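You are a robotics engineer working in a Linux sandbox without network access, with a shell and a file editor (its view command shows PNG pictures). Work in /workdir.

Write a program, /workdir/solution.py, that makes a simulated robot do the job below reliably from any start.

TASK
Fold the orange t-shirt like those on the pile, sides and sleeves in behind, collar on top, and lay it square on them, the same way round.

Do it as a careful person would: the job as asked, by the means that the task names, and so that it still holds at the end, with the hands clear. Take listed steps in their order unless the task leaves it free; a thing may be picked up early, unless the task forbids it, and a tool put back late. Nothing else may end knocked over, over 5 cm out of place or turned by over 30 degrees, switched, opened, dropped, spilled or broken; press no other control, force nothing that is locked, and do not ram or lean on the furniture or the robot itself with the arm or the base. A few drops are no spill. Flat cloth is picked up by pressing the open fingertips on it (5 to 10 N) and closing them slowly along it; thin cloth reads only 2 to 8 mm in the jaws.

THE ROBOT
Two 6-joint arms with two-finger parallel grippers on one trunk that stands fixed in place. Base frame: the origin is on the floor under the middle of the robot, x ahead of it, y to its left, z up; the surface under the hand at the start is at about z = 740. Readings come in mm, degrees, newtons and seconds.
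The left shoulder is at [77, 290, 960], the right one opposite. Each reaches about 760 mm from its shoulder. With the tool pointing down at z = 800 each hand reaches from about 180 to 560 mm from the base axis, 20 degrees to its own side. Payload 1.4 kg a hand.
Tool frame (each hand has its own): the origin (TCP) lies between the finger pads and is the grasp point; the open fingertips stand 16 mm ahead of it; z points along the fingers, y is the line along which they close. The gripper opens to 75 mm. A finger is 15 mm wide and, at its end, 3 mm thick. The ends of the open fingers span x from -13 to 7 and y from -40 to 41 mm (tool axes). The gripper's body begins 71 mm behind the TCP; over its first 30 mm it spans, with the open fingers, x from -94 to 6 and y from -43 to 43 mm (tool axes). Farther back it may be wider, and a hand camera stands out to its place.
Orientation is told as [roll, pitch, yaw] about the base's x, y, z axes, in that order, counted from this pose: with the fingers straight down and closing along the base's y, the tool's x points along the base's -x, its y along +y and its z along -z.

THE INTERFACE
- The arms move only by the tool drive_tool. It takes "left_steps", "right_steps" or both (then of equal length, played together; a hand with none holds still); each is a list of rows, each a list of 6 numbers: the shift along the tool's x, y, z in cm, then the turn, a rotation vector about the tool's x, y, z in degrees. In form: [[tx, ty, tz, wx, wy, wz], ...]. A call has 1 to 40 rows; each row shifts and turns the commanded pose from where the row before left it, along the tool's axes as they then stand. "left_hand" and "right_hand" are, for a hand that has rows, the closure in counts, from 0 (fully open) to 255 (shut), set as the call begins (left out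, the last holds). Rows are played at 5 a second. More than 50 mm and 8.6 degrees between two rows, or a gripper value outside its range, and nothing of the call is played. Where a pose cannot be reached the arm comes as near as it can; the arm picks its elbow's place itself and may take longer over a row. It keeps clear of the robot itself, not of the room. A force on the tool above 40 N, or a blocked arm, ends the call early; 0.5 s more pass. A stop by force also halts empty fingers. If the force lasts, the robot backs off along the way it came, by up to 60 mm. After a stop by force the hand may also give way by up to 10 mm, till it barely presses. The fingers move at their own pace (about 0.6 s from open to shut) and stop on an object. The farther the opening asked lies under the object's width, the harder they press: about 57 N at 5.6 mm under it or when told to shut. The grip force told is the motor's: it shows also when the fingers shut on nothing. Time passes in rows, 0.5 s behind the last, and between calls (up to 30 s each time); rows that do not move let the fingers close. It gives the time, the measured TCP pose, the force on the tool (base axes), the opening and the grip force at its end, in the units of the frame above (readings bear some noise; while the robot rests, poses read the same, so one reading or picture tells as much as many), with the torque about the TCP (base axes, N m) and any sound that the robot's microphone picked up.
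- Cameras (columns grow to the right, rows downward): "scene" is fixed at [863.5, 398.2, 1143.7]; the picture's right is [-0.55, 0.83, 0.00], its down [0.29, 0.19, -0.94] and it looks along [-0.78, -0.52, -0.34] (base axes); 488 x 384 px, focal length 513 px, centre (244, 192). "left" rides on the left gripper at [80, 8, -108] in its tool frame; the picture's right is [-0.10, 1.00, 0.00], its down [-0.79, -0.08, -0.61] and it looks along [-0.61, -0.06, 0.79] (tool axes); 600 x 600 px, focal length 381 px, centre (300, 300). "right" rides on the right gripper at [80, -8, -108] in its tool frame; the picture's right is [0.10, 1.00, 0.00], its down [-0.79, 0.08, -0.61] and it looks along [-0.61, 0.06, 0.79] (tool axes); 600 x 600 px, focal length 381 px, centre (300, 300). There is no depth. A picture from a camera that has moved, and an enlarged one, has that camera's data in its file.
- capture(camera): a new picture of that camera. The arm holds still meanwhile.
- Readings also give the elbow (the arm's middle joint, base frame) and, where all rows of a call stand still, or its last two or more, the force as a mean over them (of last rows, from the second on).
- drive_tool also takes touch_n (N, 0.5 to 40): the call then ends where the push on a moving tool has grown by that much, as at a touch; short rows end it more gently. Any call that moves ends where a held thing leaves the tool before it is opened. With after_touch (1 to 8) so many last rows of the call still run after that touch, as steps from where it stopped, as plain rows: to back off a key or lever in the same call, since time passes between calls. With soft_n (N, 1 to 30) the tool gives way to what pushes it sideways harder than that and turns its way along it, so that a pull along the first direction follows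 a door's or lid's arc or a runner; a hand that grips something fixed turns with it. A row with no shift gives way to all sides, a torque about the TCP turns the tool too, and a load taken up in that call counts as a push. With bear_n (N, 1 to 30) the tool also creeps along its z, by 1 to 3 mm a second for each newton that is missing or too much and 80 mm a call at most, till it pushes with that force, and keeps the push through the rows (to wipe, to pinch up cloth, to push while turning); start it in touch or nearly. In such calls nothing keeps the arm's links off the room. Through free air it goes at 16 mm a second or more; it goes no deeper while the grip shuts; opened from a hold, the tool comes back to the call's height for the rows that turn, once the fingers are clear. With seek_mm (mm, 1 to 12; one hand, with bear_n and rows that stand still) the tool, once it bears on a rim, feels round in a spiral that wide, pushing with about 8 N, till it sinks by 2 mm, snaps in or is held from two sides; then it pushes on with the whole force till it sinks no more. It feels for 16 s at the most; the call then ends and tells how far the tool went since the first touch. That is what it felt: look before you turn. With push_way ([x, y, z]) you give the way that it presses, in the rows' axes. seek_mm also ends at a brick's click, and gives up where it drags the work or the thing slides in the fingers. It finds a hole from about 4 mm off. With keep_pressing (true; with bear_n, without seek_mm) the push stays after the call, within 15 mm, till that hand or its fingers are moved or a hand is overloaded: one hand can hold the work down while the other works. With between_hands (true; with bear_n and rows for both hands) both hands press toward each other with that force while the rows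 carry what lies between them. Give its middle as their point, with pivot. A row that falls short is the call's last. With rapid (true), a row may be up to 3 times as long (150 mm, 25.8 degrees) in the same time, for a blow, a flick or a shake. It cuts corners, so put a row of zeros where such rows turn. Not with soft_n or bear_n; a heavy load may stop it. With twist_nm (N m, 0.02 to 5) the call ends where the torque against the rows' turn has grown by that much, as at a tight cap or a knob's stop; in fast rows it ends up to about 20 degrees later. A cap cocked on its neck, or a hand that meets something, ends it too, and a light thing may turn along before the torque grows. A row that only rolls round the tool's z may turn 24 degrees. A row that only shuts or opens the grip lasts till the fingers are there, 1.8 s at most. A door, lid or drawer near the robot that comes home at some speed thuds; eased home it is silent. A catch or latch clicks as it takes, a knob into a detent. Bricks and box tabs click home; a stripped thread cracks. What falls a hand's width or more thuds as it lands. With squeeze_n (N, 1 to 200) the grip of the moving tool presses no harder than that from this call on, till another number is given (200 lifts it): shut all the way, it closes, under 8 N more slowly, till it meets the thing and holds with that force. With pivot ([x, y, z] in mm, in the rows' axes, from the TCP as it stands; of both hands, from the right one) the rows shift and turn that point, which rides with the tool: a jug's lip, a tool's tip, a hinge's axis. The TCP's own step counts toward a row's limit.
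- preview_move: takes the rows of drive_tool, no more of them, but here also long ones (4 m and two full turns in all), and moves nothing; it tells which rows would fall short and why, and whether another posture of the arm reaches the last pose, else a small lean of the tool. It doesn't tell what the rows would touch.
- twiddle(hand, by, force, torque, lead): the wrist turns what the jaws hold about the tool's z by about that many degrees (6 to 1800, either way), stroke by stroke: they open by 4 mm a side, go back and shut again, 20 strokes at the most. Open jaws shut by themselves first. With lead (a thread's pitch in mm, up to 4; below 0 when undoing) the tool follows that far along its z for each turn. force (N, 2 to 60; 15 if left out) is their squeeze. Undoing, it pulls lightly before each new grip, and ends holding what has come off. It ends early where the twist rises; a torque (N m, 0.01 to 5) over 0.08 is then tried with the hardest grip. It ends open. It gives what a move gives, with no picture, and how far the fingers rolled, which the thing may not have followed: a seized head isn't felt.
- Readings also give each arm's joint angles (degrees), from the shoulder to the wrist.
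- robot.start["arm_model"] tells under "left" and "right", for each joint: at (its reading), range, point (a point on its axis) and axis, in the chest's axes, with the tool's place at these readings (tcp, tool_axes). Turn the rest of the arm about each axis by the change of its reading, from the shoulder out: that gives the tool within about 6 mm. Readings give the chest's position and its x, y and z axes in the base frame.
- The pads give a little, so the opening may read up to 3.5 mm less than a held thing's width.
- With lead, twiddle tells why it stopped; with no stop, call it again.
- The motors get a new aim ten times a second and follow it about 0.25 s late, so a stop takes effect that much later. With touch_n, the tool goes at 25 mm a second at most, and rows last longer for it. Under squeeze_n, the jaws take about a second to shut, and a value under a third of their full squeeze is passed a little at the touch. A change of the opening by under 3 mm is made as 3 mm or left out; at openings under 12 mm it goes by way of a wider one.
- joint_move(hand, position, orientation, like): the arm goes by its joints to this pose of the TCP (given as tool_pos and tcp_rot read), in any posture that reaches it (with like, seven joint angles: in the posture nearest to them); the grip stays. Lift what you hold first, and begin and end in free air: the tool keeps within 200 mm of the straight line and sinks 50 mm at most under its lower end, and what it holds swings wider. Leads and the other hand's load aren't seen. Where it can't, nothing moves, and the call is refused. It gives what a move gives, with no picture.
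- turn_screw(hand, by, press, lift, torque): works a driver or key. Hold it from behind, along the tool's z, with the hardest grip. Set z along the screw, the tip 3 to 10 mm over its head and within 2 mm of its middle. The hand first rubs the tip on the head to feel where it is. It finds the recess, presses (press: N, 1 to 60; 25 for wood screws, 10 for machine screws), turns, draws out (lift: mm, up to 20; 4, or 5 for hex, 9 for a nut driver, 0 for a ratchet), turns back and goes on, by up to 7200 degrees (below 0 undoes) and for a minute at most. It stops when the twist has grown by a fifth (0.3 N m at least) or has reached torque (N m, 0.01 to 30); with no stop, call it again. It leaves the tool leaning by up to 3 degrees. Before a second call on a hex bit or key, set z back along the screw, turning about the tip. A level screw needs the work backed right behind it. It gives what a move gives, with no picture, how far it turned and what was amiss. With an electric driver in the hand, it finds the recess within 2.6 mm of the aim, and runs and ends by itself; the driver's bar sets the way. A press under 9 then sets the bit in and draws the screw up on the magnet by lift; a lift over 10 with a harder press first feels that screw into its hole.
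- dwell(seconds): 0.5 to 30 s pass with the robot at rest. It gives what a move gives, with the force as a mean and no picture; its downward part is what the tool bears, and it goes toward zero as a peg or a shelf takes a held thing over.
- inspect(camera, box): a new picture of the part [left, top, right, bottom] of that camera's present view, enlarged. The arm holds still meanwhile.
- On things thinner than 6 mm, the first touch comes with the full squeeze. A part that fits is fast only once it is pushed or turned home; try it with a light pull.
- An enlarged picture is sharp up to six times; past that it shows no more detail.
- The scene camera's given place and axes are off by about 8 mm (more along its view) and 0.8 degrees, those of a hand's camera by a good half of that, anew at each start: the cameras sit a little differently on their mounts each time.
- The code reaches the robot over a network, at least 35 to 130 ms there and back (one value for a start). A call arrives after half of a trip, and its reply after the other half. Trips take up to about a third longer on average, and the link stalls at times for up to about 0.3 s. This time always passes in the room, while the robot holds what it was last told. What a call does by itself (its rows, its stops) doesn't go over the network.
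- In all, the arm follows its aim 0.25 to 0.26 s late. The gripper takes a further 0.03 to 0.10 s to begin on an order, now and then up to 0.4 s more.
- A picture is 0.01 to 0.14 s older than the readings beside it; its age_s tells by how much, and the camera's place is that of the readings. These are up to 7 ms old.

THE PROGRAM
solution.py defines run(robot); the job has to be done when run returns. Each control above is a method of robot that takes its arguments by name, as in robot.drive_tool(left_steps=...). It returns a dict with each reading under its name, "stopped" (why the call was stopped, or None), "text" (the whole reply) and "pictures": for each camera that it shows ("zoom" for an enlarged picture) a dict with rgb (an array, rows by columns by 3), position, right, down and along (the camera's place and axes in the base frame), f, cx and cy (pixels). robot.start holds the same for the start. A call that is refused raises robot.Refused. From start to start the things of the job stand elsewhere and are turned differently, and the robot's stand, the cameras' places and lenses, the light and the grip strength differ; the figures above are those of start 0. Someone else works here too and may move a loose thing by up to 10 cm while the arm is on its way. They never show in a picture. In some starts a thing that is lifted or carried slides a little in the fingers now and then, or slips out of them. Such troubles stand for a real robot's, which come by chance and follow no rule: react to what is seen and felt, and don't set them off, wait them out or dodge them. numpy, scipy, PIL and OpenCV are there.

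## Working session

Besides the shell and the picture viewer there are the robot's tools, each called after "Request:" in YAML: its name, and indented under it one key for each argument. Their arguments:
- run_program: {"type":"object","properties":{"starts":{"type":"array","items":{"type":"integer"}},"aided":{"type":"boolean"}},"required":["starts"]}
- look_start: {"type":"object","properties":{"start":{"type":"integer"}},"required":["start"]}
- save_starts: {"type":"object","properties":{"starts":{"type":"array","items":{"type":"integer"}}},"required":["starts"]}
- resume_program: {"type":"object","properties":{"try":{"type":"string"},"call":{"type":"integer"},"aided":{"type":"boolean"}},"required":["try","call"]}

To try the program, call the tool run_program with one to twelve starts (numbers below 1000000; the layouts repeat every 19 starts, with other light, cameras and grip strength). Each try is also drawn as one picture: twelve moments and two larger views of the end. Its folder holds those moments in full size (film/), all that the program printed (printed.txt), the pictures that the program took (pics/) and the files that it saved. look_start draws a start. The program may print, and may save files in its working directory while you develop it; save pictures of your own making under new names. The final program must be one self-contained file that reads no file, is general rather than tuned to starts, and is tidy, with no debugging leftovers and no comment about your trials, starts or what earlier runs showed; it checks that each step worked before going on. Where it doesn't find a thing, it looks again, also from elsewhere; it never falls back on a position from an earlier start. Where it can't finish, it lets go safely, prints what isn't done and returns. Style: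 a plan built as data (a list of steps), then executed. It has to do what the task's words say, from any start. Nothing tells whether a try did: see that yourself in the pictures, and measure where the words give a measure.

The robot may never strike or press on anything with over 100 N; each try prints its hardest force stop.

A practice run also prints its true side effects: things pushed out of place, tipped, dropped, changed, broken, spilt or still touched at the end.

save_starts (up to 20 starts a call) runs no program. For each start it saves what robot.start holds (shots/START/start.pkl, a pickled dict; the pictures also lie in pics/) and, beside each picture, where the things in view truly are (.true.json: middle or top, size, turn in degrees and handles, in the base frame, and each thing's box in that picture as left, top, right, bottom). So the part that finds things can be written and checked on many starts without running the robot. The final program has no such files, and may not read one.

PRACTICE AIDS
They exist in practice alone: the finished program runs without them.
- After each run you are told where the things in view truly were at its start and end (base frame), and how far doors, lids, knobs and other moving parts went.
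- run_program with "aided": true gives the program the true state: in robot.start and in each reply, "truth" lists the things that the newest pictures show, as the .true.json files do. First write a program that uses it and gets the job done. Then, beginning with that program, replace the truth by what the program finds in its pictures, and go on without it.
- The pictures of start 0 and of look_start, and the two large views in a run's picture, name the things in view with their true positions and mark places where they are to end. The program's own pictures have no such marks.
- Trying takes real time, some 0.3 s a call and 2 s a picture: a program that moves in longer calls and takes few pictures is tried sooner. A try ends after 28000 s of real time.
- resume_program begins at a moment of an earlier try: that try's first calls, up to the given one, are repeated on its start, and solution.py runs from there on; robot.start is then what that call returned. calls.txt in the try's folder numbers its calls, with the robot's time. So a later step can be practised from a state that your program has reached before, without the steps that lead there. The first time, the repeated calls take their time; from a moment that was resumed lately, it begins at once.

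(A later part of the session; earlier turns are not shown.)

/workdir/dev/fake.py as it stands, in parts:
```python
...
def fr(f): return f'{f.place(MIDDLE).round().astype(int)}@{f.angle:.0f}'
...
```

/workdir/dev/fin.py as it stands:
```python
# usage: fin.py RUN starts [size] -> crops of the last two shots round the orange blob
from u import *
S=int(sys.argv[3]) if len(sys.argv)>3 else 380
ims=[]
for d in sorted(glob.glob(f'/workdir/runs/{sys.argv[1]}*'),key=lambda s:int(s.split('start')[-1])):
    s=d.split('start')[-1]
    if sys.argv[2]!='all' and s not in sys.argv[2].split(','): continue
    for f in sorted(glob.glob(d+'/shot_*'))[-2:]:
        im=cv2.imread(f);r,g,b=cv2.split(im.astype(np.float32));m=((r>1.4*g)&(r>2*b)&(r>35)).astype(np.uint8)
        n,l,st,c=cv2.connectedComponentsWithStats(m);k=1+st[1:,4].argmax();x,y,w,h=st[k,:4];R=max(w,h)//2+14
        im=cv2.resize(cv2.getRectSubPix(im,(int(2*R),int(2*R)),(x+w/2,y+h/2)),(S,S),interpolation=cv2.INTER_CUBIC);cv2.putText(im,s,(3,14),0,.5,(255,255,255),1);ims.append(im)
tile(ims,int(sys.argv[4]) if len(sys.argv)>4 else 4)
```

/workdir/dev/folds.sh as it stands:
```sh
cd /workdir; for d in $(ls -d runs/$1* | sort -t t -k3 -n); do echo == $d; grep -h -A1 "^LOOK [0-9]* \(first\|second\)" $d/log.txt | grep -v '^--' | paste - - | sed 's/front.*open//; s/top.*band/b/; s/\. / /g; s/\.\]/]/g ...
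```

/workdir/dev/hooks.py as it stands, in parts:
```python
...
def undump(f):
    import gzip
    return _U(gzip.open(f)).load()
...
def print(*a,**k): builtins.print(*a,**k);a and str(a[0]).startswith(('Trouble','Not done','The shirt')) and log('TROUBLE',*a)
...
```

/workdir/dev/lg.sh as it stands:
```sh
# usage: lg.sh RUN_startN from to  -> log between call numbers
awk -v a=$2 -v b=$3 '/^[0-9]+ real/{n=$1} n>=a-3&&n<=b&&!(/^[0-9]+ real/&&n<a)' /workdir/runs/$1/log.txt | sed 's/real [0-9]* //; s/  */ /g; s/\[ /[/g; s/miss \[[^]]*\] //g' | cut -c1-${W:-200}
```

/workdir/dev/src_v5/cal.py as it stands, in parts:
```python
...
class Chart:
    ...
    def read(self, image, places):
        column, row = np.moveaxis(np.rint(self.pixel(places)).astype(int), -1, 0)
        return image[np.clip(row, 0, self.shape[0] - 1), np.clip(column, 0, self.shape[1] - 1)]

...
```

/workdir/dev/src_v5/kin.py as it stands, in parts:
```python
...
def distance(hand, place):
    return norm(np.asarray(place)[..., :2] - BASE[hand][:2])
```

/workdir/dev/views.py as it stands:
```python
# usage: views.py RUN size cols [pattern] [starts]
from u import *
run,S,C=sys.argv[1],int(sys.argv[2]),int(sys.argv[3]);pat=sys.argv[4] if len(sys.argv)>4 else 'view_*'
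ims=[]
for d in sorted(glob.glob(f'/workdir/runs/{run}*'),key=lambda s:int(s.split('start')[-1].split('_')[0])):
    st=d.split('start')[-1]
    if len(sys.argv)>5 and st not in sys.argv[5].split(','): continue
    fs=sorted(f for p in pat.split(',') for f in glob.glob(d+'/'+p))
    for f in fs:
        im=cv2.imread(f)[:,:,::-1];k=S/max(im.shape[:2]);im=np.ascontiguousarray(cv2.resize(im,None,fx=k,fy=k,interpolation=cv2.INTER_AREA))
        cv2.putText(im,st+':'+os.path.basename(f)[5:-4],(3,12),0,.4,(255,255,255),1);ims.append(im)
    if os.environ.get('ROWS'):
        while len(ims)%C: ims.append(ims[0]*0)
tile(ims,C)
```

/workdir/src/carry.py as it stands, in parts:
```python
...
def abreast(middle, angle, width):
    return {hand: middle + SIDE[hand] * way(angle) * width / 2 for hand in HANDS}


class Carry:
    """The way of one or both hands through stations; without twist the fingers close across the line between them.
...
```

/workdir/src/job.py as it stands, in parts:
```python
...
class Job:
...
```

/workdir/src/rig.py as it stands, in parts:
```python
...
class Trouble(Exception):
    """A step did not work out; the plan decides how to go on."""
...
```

Request:
run_program:
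  starts: [58,42,74,61,59,44,48,50,54,56]
  aided: true

```text
start 58: the program ran to its end; ended at 269 s after 127 calls; force stops 0; side effects: none; picture: runs/031_start58/film.png
truly, at the start (base frame, mm): orange t-shirt middle [482.0, 164.0, 766.0], its own corners (two of the hem, then the upper outer ends) [[495.0, 178.0, 741.0], [429.0, 169.0, 741.0], [387.0, 162.0, 745.0], [576.0, 196.0, 741.0]], the middle of its top edge [376.0, 208.0, 741.0], 24% lying open
truly, at the end (base frame, mm): orange t-shirt middle [742.0, -145.0, 804.0], its own corners (two of the hem, then the upper outer ends) [[708.0, -115.0, 786.0], [803.0, -96.0, 790.0], [790.0, -85.0, 790.0], [755.0, -97.0, 789.0]], the middle of its top edge [790.0, -32.0, 783.0], 23% lying open

start 42: the program ran to its end; ended at 417 s after 198 calls; force stops 0; side effects: none; picture: runs/031_start42/film.png
truly, at the start (base frame, mm): orange t-shirt middle [513.0, 196.0, 766.0], its own corners (two of the hem, then the upper outer ends) [[531.0, 201.0, 741.0], [470.0, 229.0, 741.0], [432.0, 245.0, 745.0], [609.0, 174.0, 741.0]], the middle of its top edge [446.0, 290.0, 741.0], 24% lying open
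truly, at the end (base frame, mm): orange t-shirt middle [515.0, 160.0, 749.0], its own corners (two of the hem, then the upper outer ends) [[291.0, 175.0, 748.0], [320.0, 99.0, 741.0], [626.0, 228.0, 745.0], [593.0, 162.0, 743.0]], the middle of its top edge [698.0, 213.0, 742.0], 53% lying open
Trouble: a move was cut short: stopped in row 1 (left hand): the arm was blocked (arm near the other arm); the commanded pose is now the measured one

start 74: the program ran to its end; ended at 420 s after 179 calls; force stops 0; side effects: none; picture: runs/031_start74/film.png
truly, at the start (base frame, mm): orange t-shirt middle [401.0, 89.0, 766.0], its own corners (two of the hem, then the upper outer ends) [[420.0, 91.0, 741.0], [366.0, 129.0, 741.0], [331.0, 153.0, 745.0], [491.0, 49.0, 741.0]], the middle of its top edge [355.0, 194.0, 741.0], 24% lying open
truly, at the end (base frame, mm): orange t-shirt middle [484.0, 112.0, 748.0], its own corners (two of the hem, then the upper outer ends) [[269.0, 95.0, 742.0], [272.0, 50.0, 750.0], [595.0, 189.0, 749.0], [582.0, 92.0, 741.0]], the middle of its top edge [679.0, 154.0, 742.0], 52% lying open

start 61: the program ran to its end; ended at 391 s after 185 calls; force stops 0; side effects: none; picture: runs/031_start61/film.png
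truly, at the start (base frame, mm): orange t-shirt middle [513.0, 196.0, 766.0], its own corners (two of the hem, then the upper outer ends) [[531.0, 201.0, 741.0], [470.0, 229.0, 741.0], [432.0, 245.0, 745.0], [609.0, 174.0, 741.0]], the middle of its top edge [446.0, 290.0, 741.0], 24% lying open
truly, at the end (base frame, mm): orange t-shirt middle [741.0, -151.0, 798.0], its own corners (two of the hem, then the upper outer ends) [[709.0, -86.0, 781.0], [779.0, -104.0, 804.0], [764.0, -75.0, 786.0], [753.0, -98.0, 783.0]], the middle of its top edge [832.0, -64.0, 783.0], 27% lying open

start 59: the program crashed; ended at 223 s after 106 calls; force stops 0; side effects: none; picture: runs/031_start59/film.png
truly, at the start (base frame, mm): orange t-shirt middle [483.0, 260.0, 766.0], its own corners (two of the hem, then the upper outer ends) [[502.0, 256.0, 741.0], [461.0, 308.0, 741.0], [434.0, 341.0, 745.0], [559.0, 196.0, 741.0]], the middle of its top edge [467.0, 374.0, 741.0], 24% lying open; folded orange t-shirt middle [513.0, -203.0, 771.0], turned -89.0 degrees; folded orange t-shirt middle [511.0, -200.0, 750.0], turned -91.0 degrees
truly, at the end (base frame, mm): orange t-shirt middle [370.0, 143.0, 744.0], its own corners (two of the hem, then the upper outer ends) [[329.0, -70.0, 742.0], [470.0, -79.0, 745.0], [584.0, 239.0, 750.0], [382.0, 278.0, 746.0]], the middle of its top edge [338.0, 333.0, 742.0], 67% lying open
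solution.py:1075: RuntimeWarning: invalid value encountered in cast
  self.marks = np.r_[0, np.cumsum(np.ceil((norm(legs[:, :3]) + legs[:, 4] / 2) / 90 + legs[:, 3] / 40 + 1e-6))].astype(int)
Traceback (most recent call last):
  File "solution.py", line 1744, in run
    go(Job(robot),13)
    ~~^^^^^^^^^^^^^^^
  File "solution.py", line 1734, in go
    job.attempt(getattr(Job,name))
    ~~~~~~~~~~~^^^^^^^^^^^^^^^^^^^
  File "solution.py", line 1590, in attempt
    return next_action(self)
  File "solution.py", line 1488, in fold_first_side
    self.tuck_under(side, [half - 14 + side * np.clip(self.shirt.print_offset[1], -6, 6), half - 14], self.work_place)
    ~~~~~~~~~~~~~~~^^^^^^^^^^^^^^^^^^^^^^^^^^^^^^^^^^^^^^^^^^^^^^^^^^^^^^^^^^^^^^^^^^^^^^^^^^^^^^^^^^^^^^^^^^^^^^^^^^^
  File "solution.py", line 1501, in tuck_under
    carry = Carry(carried_fold_way(*here, *fold_places(new_frame, np.c_[FOLD_ENDS, line[:, 1]], hands), self.z) if new_frame
  File "solution.py", line 1080, in __init__
    for lead_in, pinches in [({hand: paths[hand][:1] for hand in hands}, [])] if held else self.approaches(paths):
                            ^^^^^^^^^^^^^^^^^^^^^^^^^^^^^^^^^^^^^^^^^^^^^^^^^^^^^^^^^^^^^^^^^^^^^^^^^^^^^^^^^^^^^
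  File "solution.py", line 1100, in approaches
    yield {hand: [path[0] + hover, path[0]] for hand, path in paths.items()}, [(1, tuple(paths))]
                  ~~~~^^^
IndexError: index 0 is out of bounds for axis 0 with size 0

start 44: the program ran to its end; ended at 287 s after 132 calls; force stops 0; side effects: none; picture: runs/031_start44/film.png
truly, at the start (base frame, mm): orange t-shirt middle [530.0, 174.0, 766.0], its own corners (two of the hem, then the upper outer ends) [[546.0, 164.0, 741.0], [524.0, 227.0, 741.0], [510.0, 266.0, 745.0], [580.0, 88.0, 741.0]], the middle of its top edge [553.0, 286.0, 741.0], 24% lying open; folded orange t-shirt middle [463.0, -203.0, 771.0], turned -89.0 degrees; folded orange t-shirt middle [461.0, -200.0, 750.0], turned -91.0 degrees
truly, at the end (base frame, mm): orange t-shirt middle [447.0, -212.0, 795.0], its own corners (two of the hem, then the upper outer ends) [[525.0, -138.0, 787.0], [486.0, -282.0, 795.0], [522.0, -223.0, 792.0], [505.0, -220.0, 786.0]], the middle of its top edge [574.0, -218.0, 783.0], 33% lying open; folded orange t-shirt middle [463.0, -203.0, 771.0], turned -89.0 degrees; folded orange t-shirt middle [461.0, -200.0, 750.0], turned -91.0 degrees

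start 48: the program ran to its end; ended at 381 s after 184 calls; force stops 0; side effects: none; picture: runs/031_start48/film.png
truly, at the start (base frame, mm): orange t-shirt middle [498.0, 52.0, 766.0], its own corners (two of the hem, then the upper outer ends) [[513.0, 40.0, 741.0], [500.0, 106.0, 741.0], [492.0, 147.0, 745.0], [536.0, -40.0, 741.0]], the middle of its top edge [537.0, 160.0, 741.0], 24% lying open; folded orange t-shirt middle [463.0, -303.0, 771.0], turned -89.0 degrees; folded orange t-shirt middle [461.0, -300.0, 750.0], turned -91.0 degrees
truly, at the end (base frame, mm): orange t-shirt middle [424.0, 102.0, 748.0], its own corners (two of the hem, then the upper outer ends) [[280.0, -78.0, 742.0], [493.0, -116.0, 743.0], [653.0, 130.0, 755.0], [291.0, 184.0, 748.0]], the middle of its top edge [455.0, 281.0, 742.0], 79% lying open

start 50: the program ran to its end; ended at 272 s after 126 calls; force stops 0; side effects: none; picture: runs/031_start50/film.png
truly, at the start (base frame, mm): orange t-shirt middle [486.0, 245.0, 766.0], its own corners (two of the hem, then the upper outer ends) [[505.0, 247.0, 741.0], [451.0, 285.0, 741.0], [416.0, 308.0, 745.0], [577.0, 205.0, 741.0]], the middle of its top edge [438.0, 350.0, 741.0], 24% lying open; folded orange t-shirt middle [463.0, -203.0, 771.0], turned -89.0 degrees; folded orange t-shirt middle [461.0, -200.0, 750.0], turned -91.0 degrees
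truly, at the end (base frame, mm): orange t-shirt middle [448.0, -210.0, 795.0], its own corners (two of the hem, then the upper outer ends) [[521.0, -144.0, 799.0], [511.0, -290.0, 790.0], [513.0, -255.0, 797.0], [516.0, -226.0, 788.0]], the middle of its top edge [576.0, -207.0, 783.0], 33% lying open; folded orange t-shirt middle [463.0, -203.0, 771.0], turned -89.0 degrees; folded orange t-shirt middle [461.0, -200.0, 750.0], turned -91.0 degrees

start 54: the program ran to its end; ended at 371 s after 185 calls; force stops 0; side effects: none; picture: runs/031_start54/film.png
truly, at the start (base frame, mm): orange t-shirt middle [469.0, 178.0, 766.0], its own corners (two of the hem, then the upper outer ends) [[486.0, 168.0, 741.0], [463.0, 231.0, 741.0], [447.0, 270.0, 745.0], [521.0, 93.0, 741.0]], the middle of its top edge [489.0, 291.0, 741.0], 24% lying open; folded orange t-shirt middle [513.0, -253.0, 771.0], turned -89.0 degrees; folded orange t-shirt middle [511.0, -250.0, 750.0], turned -91.0 degrees
truly, at the end (base frame, mm): orange t-shirt middle [537.0, 54.0, 746.0], its own corners (two of the hem, then the upper outer ends) [[416.0, -142.0, 747.0], [680.0, -126.0, 742.0], [747.0, 208.0, 748.0], [283.0, 98.0, 747.0]], the middle of its top edge [497.0, 234.0, 742.0], 85% lying open
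Trouble: a move was cut short: stopped in row 1 (left hand): the arm was blocked (arm near the other arm); the commanded pose is now the measured one

start 56: the program ran to its end; ended at 343 s after 164 calls; force stops 0; side effects: none; picture: runs/031_start56/film.png
truly, at the start (base frame, mm): orange t-shirt middle [487.0, 41.0, 766.0], its own corners (two of the hem, then the upper outer ends) [[501.0, 28.0, 741.0], [493.0, 95.0, 741.0], [487.0, 136.0, 745.0], [518.0, -53.0, 741.0]], the middle of its top edge [533.0, 147.0, 741.0], 24% lying open; folded orange t-shirt middle [513.0, -303.0, 771.0], turned -89.0 degrees; folded orange t-shirt middle [511.0, -300.0, 750.0], turned -91.0 degrees
truly, at the end (base frame, mm): orange t-shirt middle [501.0, -305.0, 796.0], its own corners (two of the hem, then the upper outer ends) [[586.0, -292.0, 790.0], [562.0, -369.0, 795.0], [576.0, -281.0, 797.0], [536.0, -318.0, 799.0]], the middle of its top edge [626.0, -303.0, 783.0], 30% lying open; folded orange t-shirt middle [513.0, -303.0, 771.0], turned -89.0 degrees
```

```bash
cd /workdir; sed -i 's/grep -A70 ^X3/grep -A70 "^##   and_lay"/' dev/folds.sh; sh dev/folds.sh 031; cd dev; ROWS=1 python3 views.py 031 170 11 'view_*spread*,view_*first*,view_*second*,view_*final*'
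```

```text
== runs/031_start42
143 first_ [500.5 169.5] 16 0.68 b 0 	 ends [16 394] [2 401] [3 421] [-7 431] [-2 433] edges [-149 84] [-235 87] [-137 90] [-171 85] [-103 85] pr [154.1 2.8]
187 first_ [488.2 175.1] 15 0.72 b 1 	 ends [21 426] [16 426] [27 412] [6 434] [8 432] edges [-172 86] [-230 88] [-162 86] [-159 90] [-155 94] pr [159.7 -1.7]
198 second [494.1 158.8] 14 0.53 b 1 	 ends [3 424] [3 424] [19 422] [6 423] [14 422] edges [-92 94] [-91 89] [-95 89] [-89 91] [-91 97] pr [143.1 -10.9]
TROUBLE Trouble: a move was cut short: stopped in row 1 (left hand): the arm was blocked (arm near the other arm); the commanded pose is now the measured one
== runs/031_start44
105 first_ [461 136.1] 17 0.71 b 1 	 ends [14 425] [5 425] [18 427] [6 436] [12 431] edges [-168 82] [-229 86] [-152 83] [-151 81] [-154 93] pr [157.5 0.7]
116 second [469.9 122.1] 14 0.52 b 1 	 ends [2 425] [-1 424] [18 426] [13 418] [16 417] edges [-88 83] [-85 90] [-90 91] [-89 93] [-93 94] pr [144.4 -0.3]
PACKET False rise 30 [-18.7 -2.6] -4.0 out 33 collar/right [14.9 33.4] fold/left [11.1 21.7]
PICKED [6.3, 6.2]
== runs/031_start48
88 first_ [457.1 122.2] 19 0.72 b 0 	 ends [9 389] [-5 394] [-12 417] [-4 431] [7 432] edges [-149 83] [-229 91] [-165 91] [-197 83] [-91 80] pr [153.4 3.7]
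== runs/031_start50
52 first_ [392.1 90.7] 26 0.62 b 1 	 ends [14 348] [8 356] [23 376] [10 348] [20 340] edges [-169 91] [-232 86] [-136 99] [-155 112] [nan nan] pr [141.6 2.6]
99 first_ [479.6 127.5] 17 0.71 b 1 	 ends [12 429] [7 430] [17 428] [1 432] [1 432] edges [-174 85] [-226 83] [-153 82] [-141 78] [-138 90] pr [151.2 4.9]
110 second [477.6 116.5] 15 0.51 b 1 	 ends [12 432] [4 430] [12 424] [-2 424] [3 425] edges [-98 88] [-86 90] [-87 90] [-86 83] [-89 95] pr [144.5 8.1]
PACKET False rise 27 [-13 3.8] -7.5 out 33 collar/right [22.1 32.9] fold/left [7.4 16.3]
PICKED [6.7, 6.4]
== runs/031_start54
140 first_ [473.2 149.9] 14 0.66 b 1 	 ends [20 400] [13 405] [17 409] [14 398] [29 364] edges [-162 85] [-234 90] [-149 86] [-144 77] [-125 62] pr [162.1 0.1]
TROUBLE Trouble: a move was cut short: stopped in row 1 (left hand): the arm was blocked (arm near the other arm); the commanded pose is now the measured one
== runs/031_start56
137 first_ [489.8 154.6] 14 0.69 b 1 	 ends [22 417] [16 417] [20 428] [6 418] [10 407] edges [-156 80] [-230 86] [-151 83] [-152 79] [-150 74] pr [158.1 0.8]
148 second [501.1 138.3] 14 0.51 b 1 	 ends [12 424] [6 425] [11 425] [1 429] [9 426] edges [-86 80] [-87 87] [-88 92] [-88 90] [-89 85] pr [145.7 -3.4]
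PACKET True rise 30 [-14.3 -5.6] -2.0 out 22 collar/right [18 19.3] fold/left [5.2 22.2]
PICKED [6.5, 7.2]
== runs/031_start58
68 first_ [611.7 162.4] 79 0.77 b 1 	 ends [15 413] [10 421] [13 427] [9 426] [16 426] edges [-82 175] [-90 231] [-107 155] [-125 157] [-141 155] pr [149.8 2 ]
97 first_ [507.3 166.7] 11 0.71 b 1 	 ends [15 430] [8 431] [12 430] [0 434] [3 416] edges [-167 84] [-222 85] [-152 83] [-150 82] [-148 80] pr [152.3 0.8]
109 second [508.2 147.7] 10 0.52 b 1 	 ends [9 432] [5 433] [10 429] [2 422] [3 423] edges [-91 92] [-90 90] [-89 89] [-87 87] [-85 84] pr [148.9 -1 ]
PACKET False rise 55 [-5.8 3.4] 13.5 out 35 collar/right [-7.5 -12.1] fold/left [19.2 35.4]
PICKED [5.2, 7.4]
== runs/031_start59
93 first_ [506.5 146.9] 14 0.69 b 1 	 ends [16 425] [7 427] [17 431] [-2 428] [1 424] edges [-166 86] [-232 84] [-150 82] [-144 82] [-144 84] pr [154.2 2.1]
106 second [344.7 121 ] 84 0.67 b 1 	 ends [16 433] [8 430] [18 429] [5 412] [nan nan] edges [-181 67] [-233 66] [-160 63] [-155 59] [-156 55] pr [157.8 -0.7]
== runs/031_start61
99 first_ [512 163.5] 12 0.72 b 1 	 ends [22 426] [15 424] [26 417] [10 430] [12 432] edges [-165 83] [-232 85] [-155 88] [-153 85] [-149 82] pr [155.9 -2.6]
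112 second [322.7 268.8] 65 0.63 b 0 	 ends [20 421] [14 417] [23 409] [21 227] [31 167] edges [-163 90] [-233 75] [-159 55] [-157 35] [-154 45] pr [156.5 -0.5]
156 first_ [480.3 162.3] 17 0.72 b 1 	 ends [18 425] [9 426] [21 426] [4 431] [3 431] edges [-172 78] [-228 84] [-155 86] [-145 86] [-141 84] pr [152.4 1.1]
167 second [486.4 144.9] 17 0.52 b 1 	 ends [9 425] [4 424] [18 424] [10 421] [12 420] edges [-83 85] [-87 87] [-89 89] [-87 85] [-86 86] pr [147.4 -5.6]
PACKET False rise 43 [5.2 4 ] 0.5 out 34 collar/right [-7.1 -9 ] fold/left [33.7 24.6]
PICKED [6.7, 6.4]
== runs/031_start74
61 first_ [464.2 123.2] 17 0.64 b 1 	 ends [14 424] [8 426] [7 427] [-14 428] [-12 428] edges [-150 83] [-213 85] [-119 87] [-111 89] [-101 84] pr [147.5 5.5]
122 first_ [462.3 146.2] 10 0.7 b 0 	 ends [20 438] [13 439] [9 438] [8 350] [12 284] edges [-170 86] [-229 87] [-153 77] [-154 62] [-157 48] pr [162.7 -1.4]
168 first_ [473 137.1] 17 0.75 b 1 	 ends [13 436] [4 437] [10 439] [-5 440] [12 438] edges [-182 81] [-229 86] [-155 91] [-153 86] [-154 77] pr [155.1 -0.4]
179 second [470.5 125 ] 15 0.52 b 1 	 ends [2 432] [-3 434] [6 427] [4 429] [7 427] edges [-86 85] [-88 88] [-87 88] [-83 81] [-82 79] pr [150.5 -12.6]
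```

View /workdir/pics/a.png

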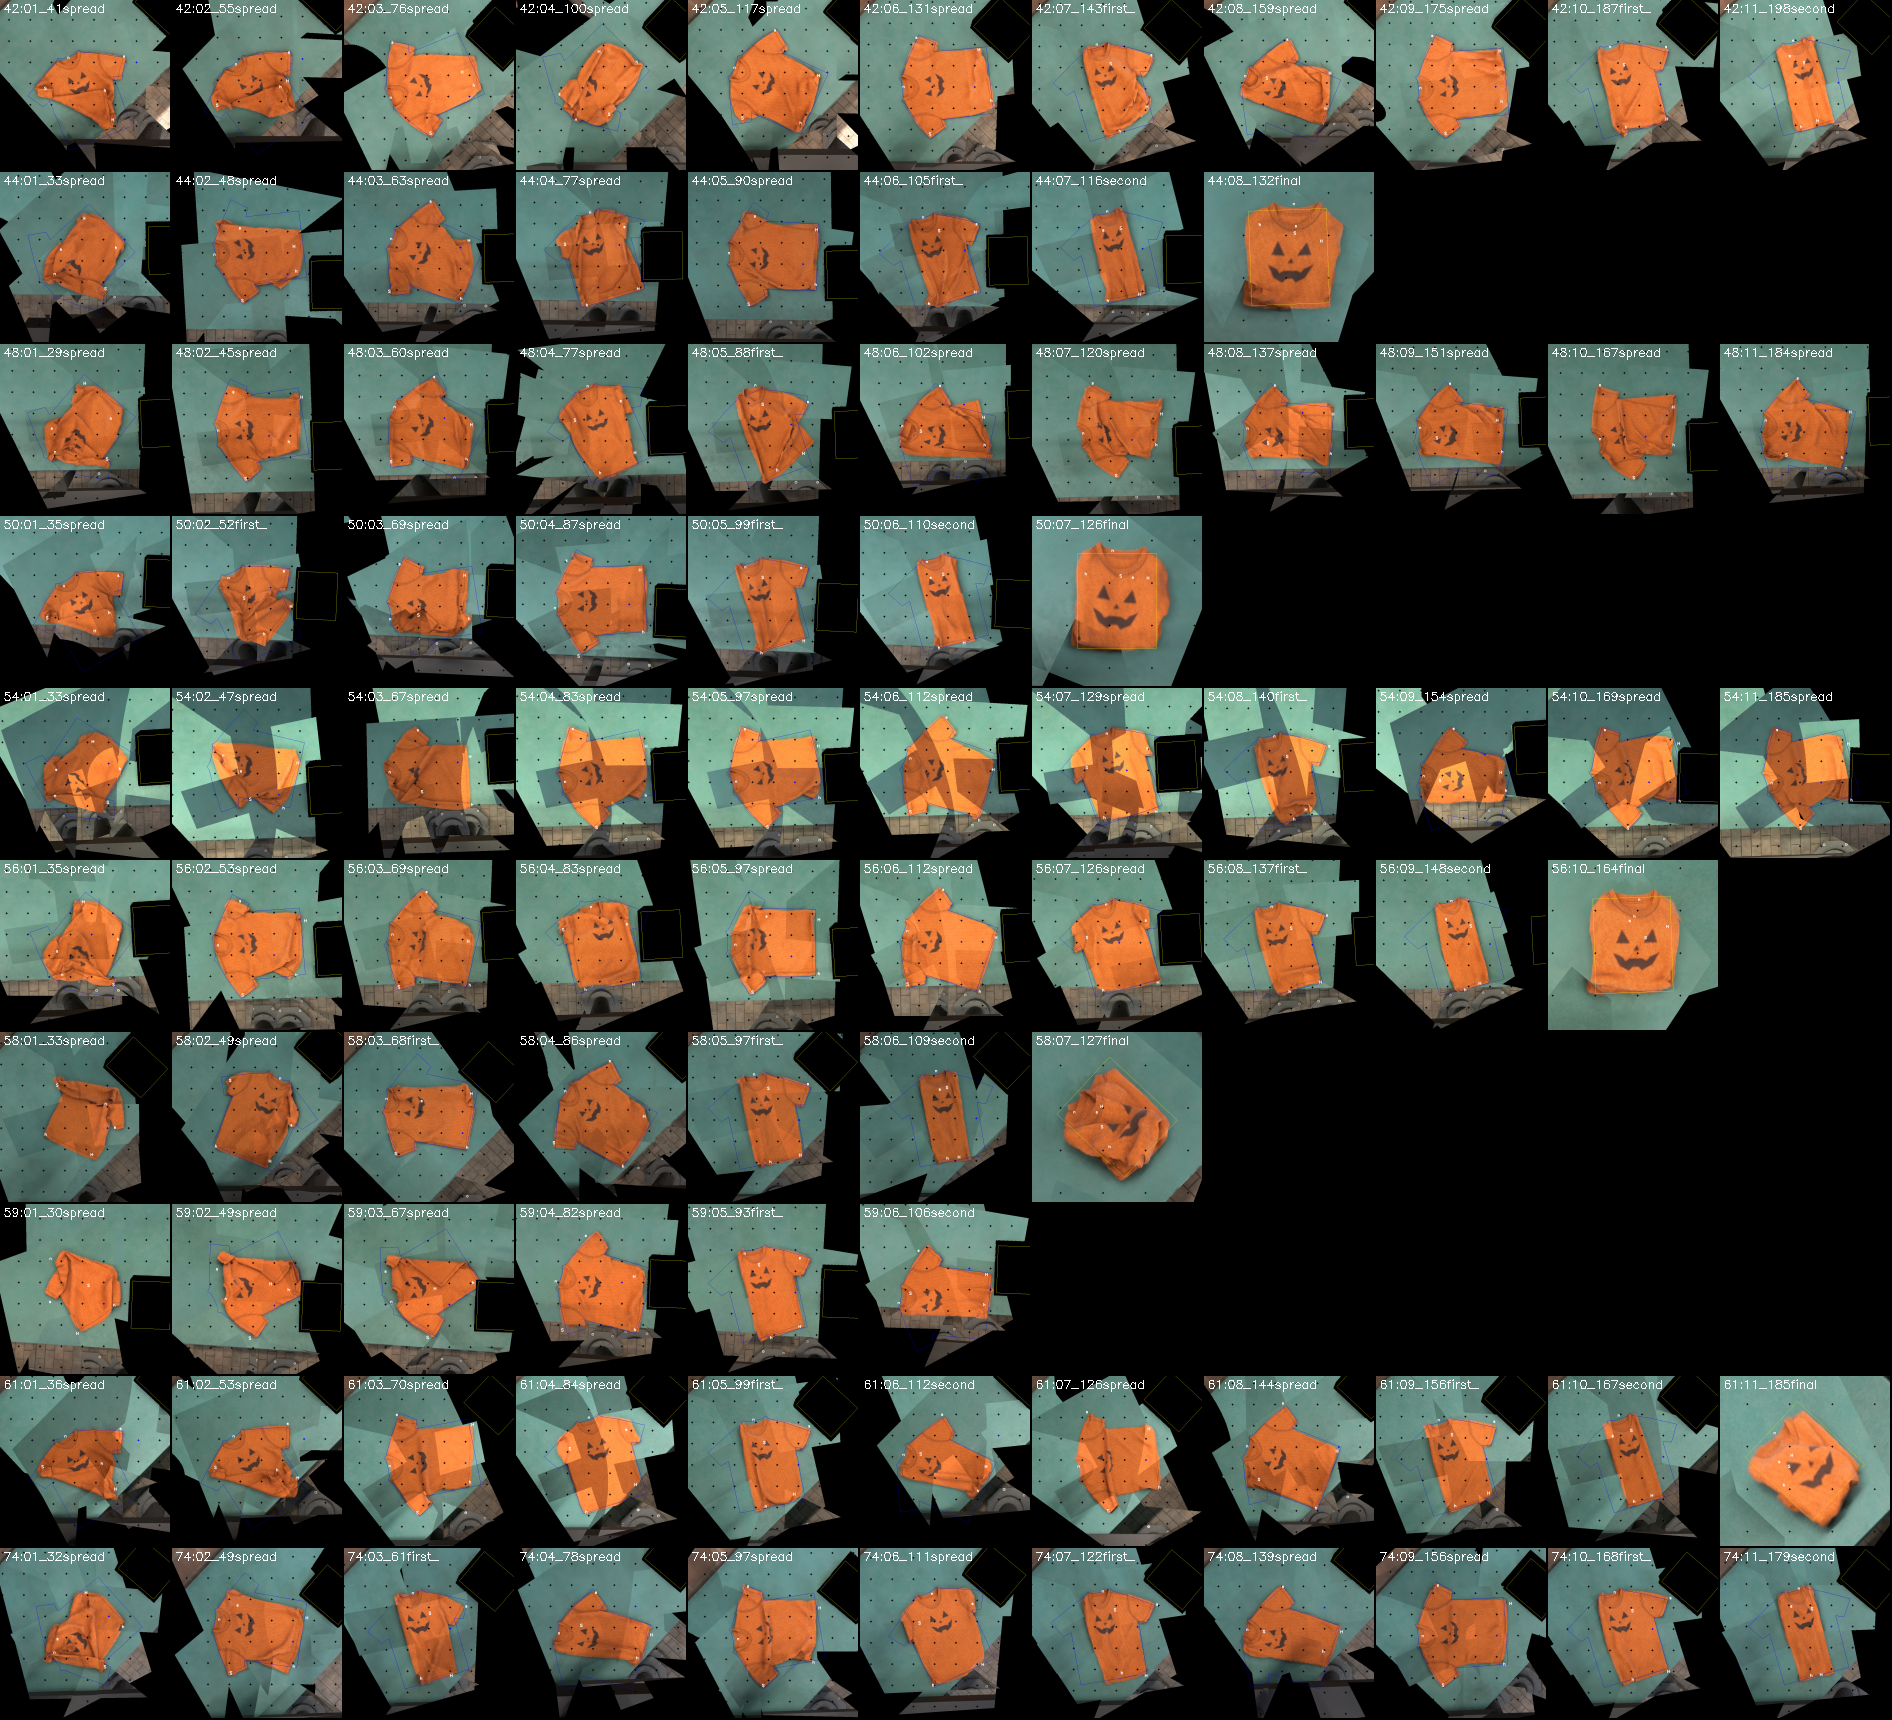

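```bash
cd /workdir/dev; python3 fin.py 031 44,50,56,58,61 370 4; cd ..; grep -h ^FINAL runs/031_start{44,50,56,58,61}/log.txt | sed 's/\.0//g' | cut -c34-400; cat > dev/t18.py <<'E'
exec(open('/workdir/dev/fake.py').read().split("if __name__")[0]);print=builtins.print
oc=Carry.__init__
def ci(s,st,*a,**k):
    print([ {h[0]:(p.round(),round(distance(h,p))) for h,p in abreast(x[:2],x[3],x[4]).items()} for x in st][:3])
    try: oc(s,st,*a,**k)
    except Trouble as e: print('  ',e);raise
    print('  cost',s.cost);raise Trouble('x')
Carry.__init__=ci;Job.spread=lambda s:None
for r,c,f in (('58',49,Job.fold_first_side),('59',93,Job.fold_second_side),('61',99,Job.fold_second_side)):
    j,_,tr=undump(f'/workdir/runs/031_start{r}/state_{c:03d}.pkl');print(r,fr(j.shirt.frame),fr(j.work_place));f(j)
E
python3 dev/t18.py | sed 's/array//g'; grep -B6 -A2 "near the other" runs/031_start{42,54}/log.txt | cut -c1-260 | sed 's/  */ /g'
```

```text
'centre': [447, -212, 795], 'corners': [[346, -298, 794], [543, -329, 774], [552, -102, 778], [361, -109, 803]], 'top_z': 818, 'own_corners': [[525, -138, 787], [486, -282, 795], [522, -223, 792], [505, -220, 786]], 'lies_open': 0.33, 'neck': [574, -218, 783]}
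'centre': [448, -210, 795], 'corners': [[546, -309, 785], [569, -118, 789], [354, -108, 802], [353, -296, 795]], 'top_z': 823, 'own_corners': [[521, -144, 799], [511, -290, 790], [513, -255, 797], [516, -226, 788]], 'lies_open': 0.33, 'neck': [576, -207, 783]}
'centre': [501, -305, 796], 'corners': [[610, -402, 780], [621, -230, 793], [419, -204, 803], [408, -388, 803]], 'top_z': 822, 'own_corners': [[586, -292, 790], [562, -369, 795], [576, -281, 797], [536, -318, 799]], 'lies_open': 0.3, 'neck': [626, -303, 783]}
'centre': [742, -145, 804], 'corners': [[743, -253, 790], [863, -109, 788], [731, -14, 790], [653, -186, 820]], 'top_z': 849, 'own_corners': [[708, -115, 786], [803, -96, 790], [790, -85, 790], [755, -97, 789]], 'lies_open': 0.23, 'neck': [790, -32, 783]}
'centre': [741, -151, 798], 'corners': [[733, -268, 784], [882, -122, 792], [753, -6, 789], [625, -182, 778]], 'top_z': 827, 'own_corners': [[709, -86, 781], [779, -104, 804], [764, -75, 786], [753, -98, 783]], 'lies_open': 0.27, 'neck': [832, -64, 783]}
58 [466 173]@-24 [500 150]@16
[{'l': (([655., 181.]), 606), 'r': (([321., 324.]), 676)}, {'l': (([651., 139.]), 613), 'r': (([292., 292.]), 636)}, {'l': (([632.,  93.]), 609), 'r': (([271., 247.]), 586)}]
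   the hands would wring the cloth or meet each other
59 [507 147]@14 [500 130]@16
[{'l': (([690., 107.]), 659), 'r': (([340.,  32.]), 434)}, {'l': (([694., 150.]), 651), 'r': (([319.,  58.]), 442)}, {'l': (([674., 264.]), 615), 'r': (([293., 136.]), 495)}]
   the left hand cannot reach [714. 108. 751.]
61 [512 163]@12 [500 150]@16
[{'l': (([688., 113.]), 655), 'r': (([340.,  55.]), 452)}, {'l': (([693., 156.]), 649), 'r': (([321.,  82.]), 462)}, {'l': (([677., 270.]), 618), 'r': (([297., 160.]), 518)}]
   the left hand cannot reach [711. 112. 754.]
runs/031_start42/log.txt-4 real 9 sim 7.5 | l7 [ 405 291 1108 -129 -31] miss [0 0 2] F [ 0.2 0. -0.7] w 75.1 | r7 [ 240 -49 1225 186 -40] miss [-1 1 0] F [ 0.2 -1.1 -1.5] w 75.1
runs/031_start42/log.txt-7 real 14 sim 10.7 | l9 [ 270 37 1250 -163 -14] miss [-2 -1 -1] F [-0.1 0.9 -2.5] w 75.1 | r9 [ 360 -317 1148 129 -33] miss [-1 -1 3] F [-0.5 0.1 -0.1] w 75.1
runs/031_start42/log.txt-10 real 21 sim 13.8 | l6 [ 304 57 1305 -180 -56] miss [ 0 -1 1] F [ 0.8 -0.3 1.4] w 75.1 | r6 [ 402 -122 1253 155 -47] miss [0 0 3] F [-0.9 -1.6 -1.8] w 75.1
runs/031_start42/log.txt-PILE [ 777.3 -139.5] 47.0 [ 2.5 227.5 -93. 94. ] 774.8 table 739.8 WORK [500. 150.] 16.0
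runs/031_start42/log.txt-## find_shirt real 39
runs/031_start42/log.txt-13 real 45 sim 23.2 | l9 [ 327 58 1110 -172 -38] miss [ 2 2 -21] F [-0.3 -1.4 0.4] w 75.1 | r9 [ 217 -92 1212 180 -25] miss [-10 1 -6] F [-0.3 0. -1.3] w 75.1 left hand out of reach, approached as far as the arm can: ro
runs/031_start42/log.txt:14 real 46 sim 23.9 stopped in row 1 (left hand): the arm was blocked (arm near the other arm); the commanded | l1 [ 326 57 1110 -172 -38] miss [ 2 3 -21] F [ 0.4 -0.6 -0.1] w 75.1 | r1 [ 216 -92 1211 180 -25] miss [-9 1 -5]
runs/031_start42/log.txt:TROUBLE Trouble: a move was cut short: stopped in row 1 (left hand): the arm was blocked (arm near the other arm); the commanded pose is now the measured one
runs/031_start42/log.txt-15 real 47 sim 25.1 | l1 [ 326 57 1110 -172 -38] miss [0 0 0] F [ 0.2 0.3 -0.1] w 35.9 | r1 [ 216 -92 1211 180 -25] miss [0 0 0] F [-0.1 -0.2 0.2] w 35.9 stops so far: 1
runs/031_start42/log.txt-16 real 49 sim 26.4 | l2 [ 343 64 1125 -168 -41] miss [1 1 3] F [-0.6 1.4 -1. ] w 75.1 | r2 [ 257 -105 1211 163 -14] miss [-1 -2 3] F [-1.2 0.6 -1.8] w 75.1 stops so far: 1
--
runs/031_start54/log.txt-174 real 1828 sim 357.2 | l4 [425 -76 750 -4 43] miss [ -9 11 -35] F [-0.4 -1.6 -1.2] w 36.0 | r4 [689 -91 765 4 43] miss [-24 -7 -63] F [-0.6 0.1 -0.2] w 36.0 right hand out of reach, approached as far as the arm can: row 1 (
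runs/031_start54/log.txt-175 real 1836 sim 358.4 | l3 [427 -78 744 -4 44] miss [-11 13 -29] F [-1.7 1.1 7.5] w 36.0 | r3 [690 -87 742 -4 46] miss [-25 -10 -40] F [-6.2 -2.2 9.1] w 35.8
runs/031_start54/log.txt-176 real 1849 sim 359.9 | l1 [430 -78 744 -3 45] miss [-14 13 -29] F [-1. 0.6 5.9] w 2.8 | r1 [691 -85 742 -4 46] miss [-26 -12 -40] F [-2.3 -0.8 6.8] w 2.9
runs/031_start54/log.txt-177 real 1856 sim 360.9 | l2 [432 -78 747 -3 45] miss [2 1 0] F [-1.2 0.3 0.1] w 2.8 | r2 [692 -85 744 -4 47] miss [-3 -7 3] F [-1. -0.1 3.4] w 2.9 left hand out of reach, approached as far as the arm can: row 2 (row 2: the a
runs/031_start54/log.txt-178 real 1862 sim 361.8 | l1 [434 -79 752 -3 44] miss [-1 2 -5] F [-1.4 0.9 0.8] w 2.8 | r1 [687 -89 745 -3 44] miss [ 2 -3 2] F [3.6 1.5 1.4] w 2.9
runs/031_start54/log.txt-PICKED [2.8, 2.9]
runs/031_start54/log.txt:179 real 1868 sim 362.4 stopped in row 1 (left hand): the arm was blocked (arm near the other arm); the commanded | l18 [434 -79 753 -3 44] miss [ -4 263 449] F [-0.3 -0.5 0.4] w 2.8 | r18 [690 -87 746 -3 45] miss [-260 34 456
runs/031_start54/log.txt:TROUBLE Trouble: a move was cut short: stopped in row 1 (left hand): the arm was blocked (arm near the other arm); the commanded pose is now the measured one
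runs/031_start54/log.txt-180 real 1874 sim 363.4 | l1 [434 -79 753 -3 44] miss [0 0 0] F [ 0.2 -0.2 -0.2] w 35.8 | r1 [689 -87 745 -4 45] miss [1 0 1] F [1.9 0.4 0.4] w 35.8 stops so far: 1
runs/031_start54/log.txt-181 real 1879 sim 364.1 | l2 [433 -79 752 -3 44] miss [ 0 -1 50] F [ 0.7 -0.8 -1.4] w 35.8 | r2 [687 -88 764 -3 44] miss [ 3 0 32] F [ 2.6 0.4 -0.6] w 35.8 left hand out of reach, approached as far as the arm can: row 1 (row 1: 
```

View /workdir/pics/a.png

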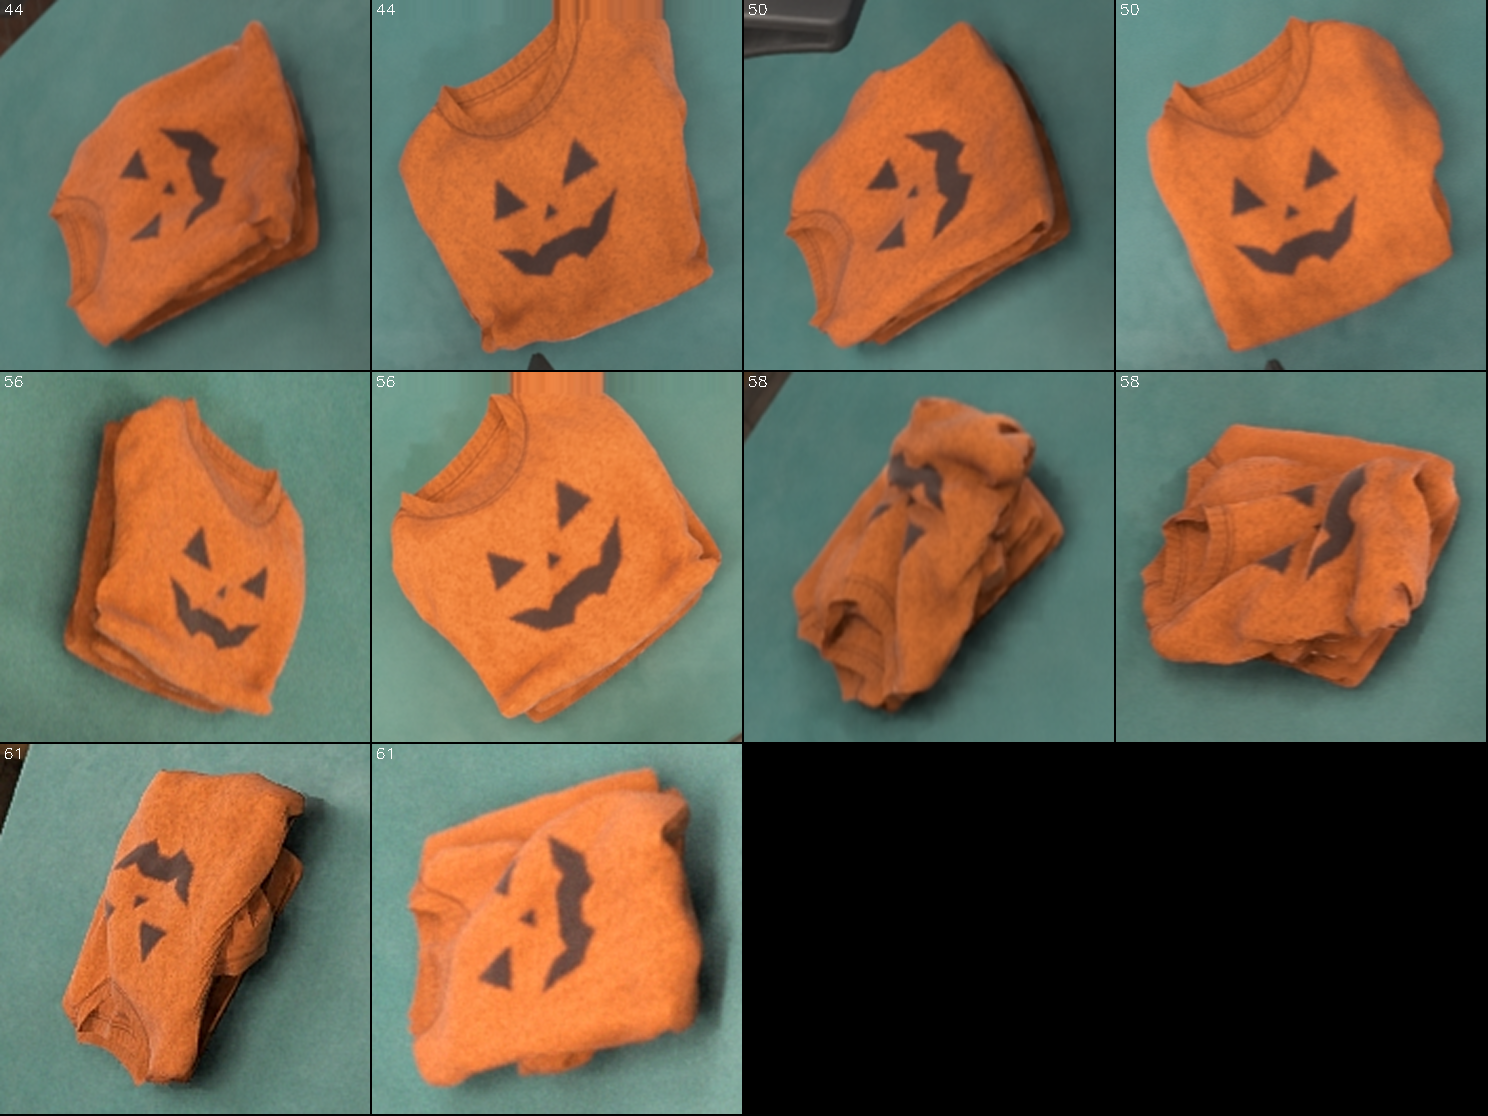

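```bash
cd /workdir; for s in 031_start{44,50,56,58,61} 027_start41 026_start{25,26,28,29,35}; do echo == $s; tac runs/$s/log.txt | awk '/^CARRY/{print;exit} {print}' | tac | grep -E '^    \[|^PICKED' | sed -n '1p;3p;5p;8p;11,12p' | sed 's/  */ /g; s/\[ /[/g' | sed -E 's/\[-?[0-9]+ -?[0-9]+ [0-9]+ /[/g' | tr '\n' '|'; echo; done; sh dev/lg.sh 031_start61 172 185 | grep -v '^ \[' | cut -c1-220; grep -h "out of reach" runs/031_start54/log.txt | sed 's/.*w [0-9.]* //' | cut -c1-330 | tail -4;  grep -h "out of reach" runs/031_start42/log.txt | sed 's/.*w [0-9.]* //' | cut -c1-330 | head -2; grep -c "out of reach" runs/031*/log.txt
```

```text
== 031_start44
 [-76 44] [104 44]| [-76 44] [89 44]| [-73 67] [62 55]| [-88 38] [92 44]|
== 031_start50
 [-75 44] [105 44]| [-60 38] [90 55]| [-72 75] [60 55]| [-90 38] [90 44]|
== 031_start56
 [-76 44] [104 44]| [-61 38] [89 55]| [-50 96] [47 67]| [-88 55] [92 31]|
== 031_start58
 [-80 44] [100 44]| [-65 31] [100 80]| [-50 96] [38 86]| [-38 96] [36 96]| [-28 86] [46 62]|PICKED [5.2, 7.4]|
== 031_start61
 [-73 44] [107 44]| [-58 38] [92 67]| [-51 96] [38 86]| [-43 95] [36 96]| [-14 73] [46 62]|PICKED [6.7, 6.4]|
== 027_start41
 [-75 44] [-75 -30]| [-60 38] [-75 -62]| [-75 80] [-120 -45]| [-90 38] [-90 -30]|
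== 026_start25
 [-76 44] [-76 -30]| [-61 38] [-76 -62]| [-74 67] [-119 -30]| [-89 24] [-89 -45]|
== 026_start26
 [-77 38] [-77 -30]| [-62 38] [-77 -62]| [-56 95] [-131 -45]| [-86 55] [-86 -30]|
== 026_start28
 [-76 44] [104 44]| [-61 38] [89 55]| [-58 95] [47 55]| [-88 55] [92 24]|
== 026_start29
 [-73 44] [-73 -30]| [-73 38] [-73 -62]| [-58 80] [-118 -45]| [-88 44] [-88 -30]|
== 026_start35
 [-77 31] [103 44]| [-62 31] [88 55]| [-58 80] [47 55]| [-87 44] [92 24]|
172 sim 363.9 | l1 [445 185 767 -72 44] F [0.2 0.1 0.4] w 67.8 | r1 [474 86 770 107 45] F [-4.6 -3. 1.2] w 67.5
173 sim 365.4 | l4 [451 191 744 -73 46] F [-2. 0. 8.2] w 67.8 | r4 [482 89 742 108 46] F [1.7 -0.3 7.1] w 67.5
174 sim 371.0 | l1 [455 189 745 -73 46] F [-1.5 0.1 6.3] w 6.7 | r1 [484 93 742 108 47] F [-1. -0.5 5.8] w 6.4
175 sim 372.0 | l2 [448 183 753 -73 46] F [1.5 1.4 -0.6] w 6.7 | r2 [472 89 751 108 46] F [4.8 1.4 -0.7] w 6.4
PICKED [6.7, 6.4]
176 sim 374.6 | l10 [447 191 1007 -58 39] F [-0.4 0.2 -0.4] w 6.7 | r10 [472 85 1003 93 67] F [0.8 1.4 -2.1] w 6.4
177 sim 378.4 | l16 [709 -104 1036 -42 94] F [-2.5 1.8 -0.7] w 6.7 | r16 [779 -165 1030 41 95] F [-5.9 2.1 0.5] w 6.4
179 sim 382.1 | l5 [705 -109 895 -37 85] F [-0.6 -0.2 0. ] w 6.4 | r5 [772 -173 899 45 85] F [-2.7 1. 0. ] w 6.1 rapid=True
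180 sim 384.1 | l7 [663 -162 819 -17 76] F [-1.6 1.3 1.6] w 6.4 | r7 [730 -221 801 48 63] F [-0.8 2.6 0.7] w 6.1
181 sim 385.1 | l1 [662 -162 819 -16 75] F [-2.5 1.6 1.1] w 24.3 | r1 [734 -240 800 46 62] F [-0.4 0.7 -0.2] w 24.0
182 sim 386.1 | l2 [659 -161 851 -13 72] F [3.2 -0.9 -1.3] w 24.3 | r2 [733 -243 848 46 61] F [-0.7 0.3 -1.5] w 24.0
183 sim 390.4 | l18 [393 148 1317 87 -55] F [0.7 -0.2 2.3] w 74.6 | r18 [474 -224 1264 126 -26] F [1.7 0.7 2.6] w 74.6
PACKET False rise 43 [5.2 4. ] 0.5 out 34 collar/right [-7.1 -9. ] fold/left [33.7 24.6]
FINAL {'name': 'orange t-shirt', 'centre': [741.0, -151.0, 798.0], 'corners': [[733.0, -268.0, 784.0], [882.0, -122.0, 792.0], [753.0, -6.0, 789.0], [625.0, -182.0, 778.0]], 'top_z': 827.0, 'own_corne
(row 1: the arm would meet the other arm; short by 11.0 mm and 7.0 degrees)
(row 2: the arm would meet the other arm; short by 6.0 mm and 1.0 degrees)
(row 1: the arm would meet the other arm; short by 27.0 mm and 1.0 degrees) stops so far: 1
(row 1: the arm would meet the other arm; short by 42.0 mm and 1.0 degrees) stops so far: 1
(row 9: the arm would meet the other arm; short by 10.0 mm and 2.0 degrees)
(left hand): the arm was blocked (arm near the other arm); the commanded pose is now the measured one
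runs/031_start42/log.txt:4
runs/031_start44/log.txt:1
runs/031_start48/log.txt:0
runs/031_start50/log.txt:0
runs/031_start54/log.txt:7
runs/031_start56/log.txt:0
runs/031_start58/log.txt:5
runs/031_start59/log.txt:0
runs/031_start61/log.txt:4
runs/031_start74/log.txt:0
```

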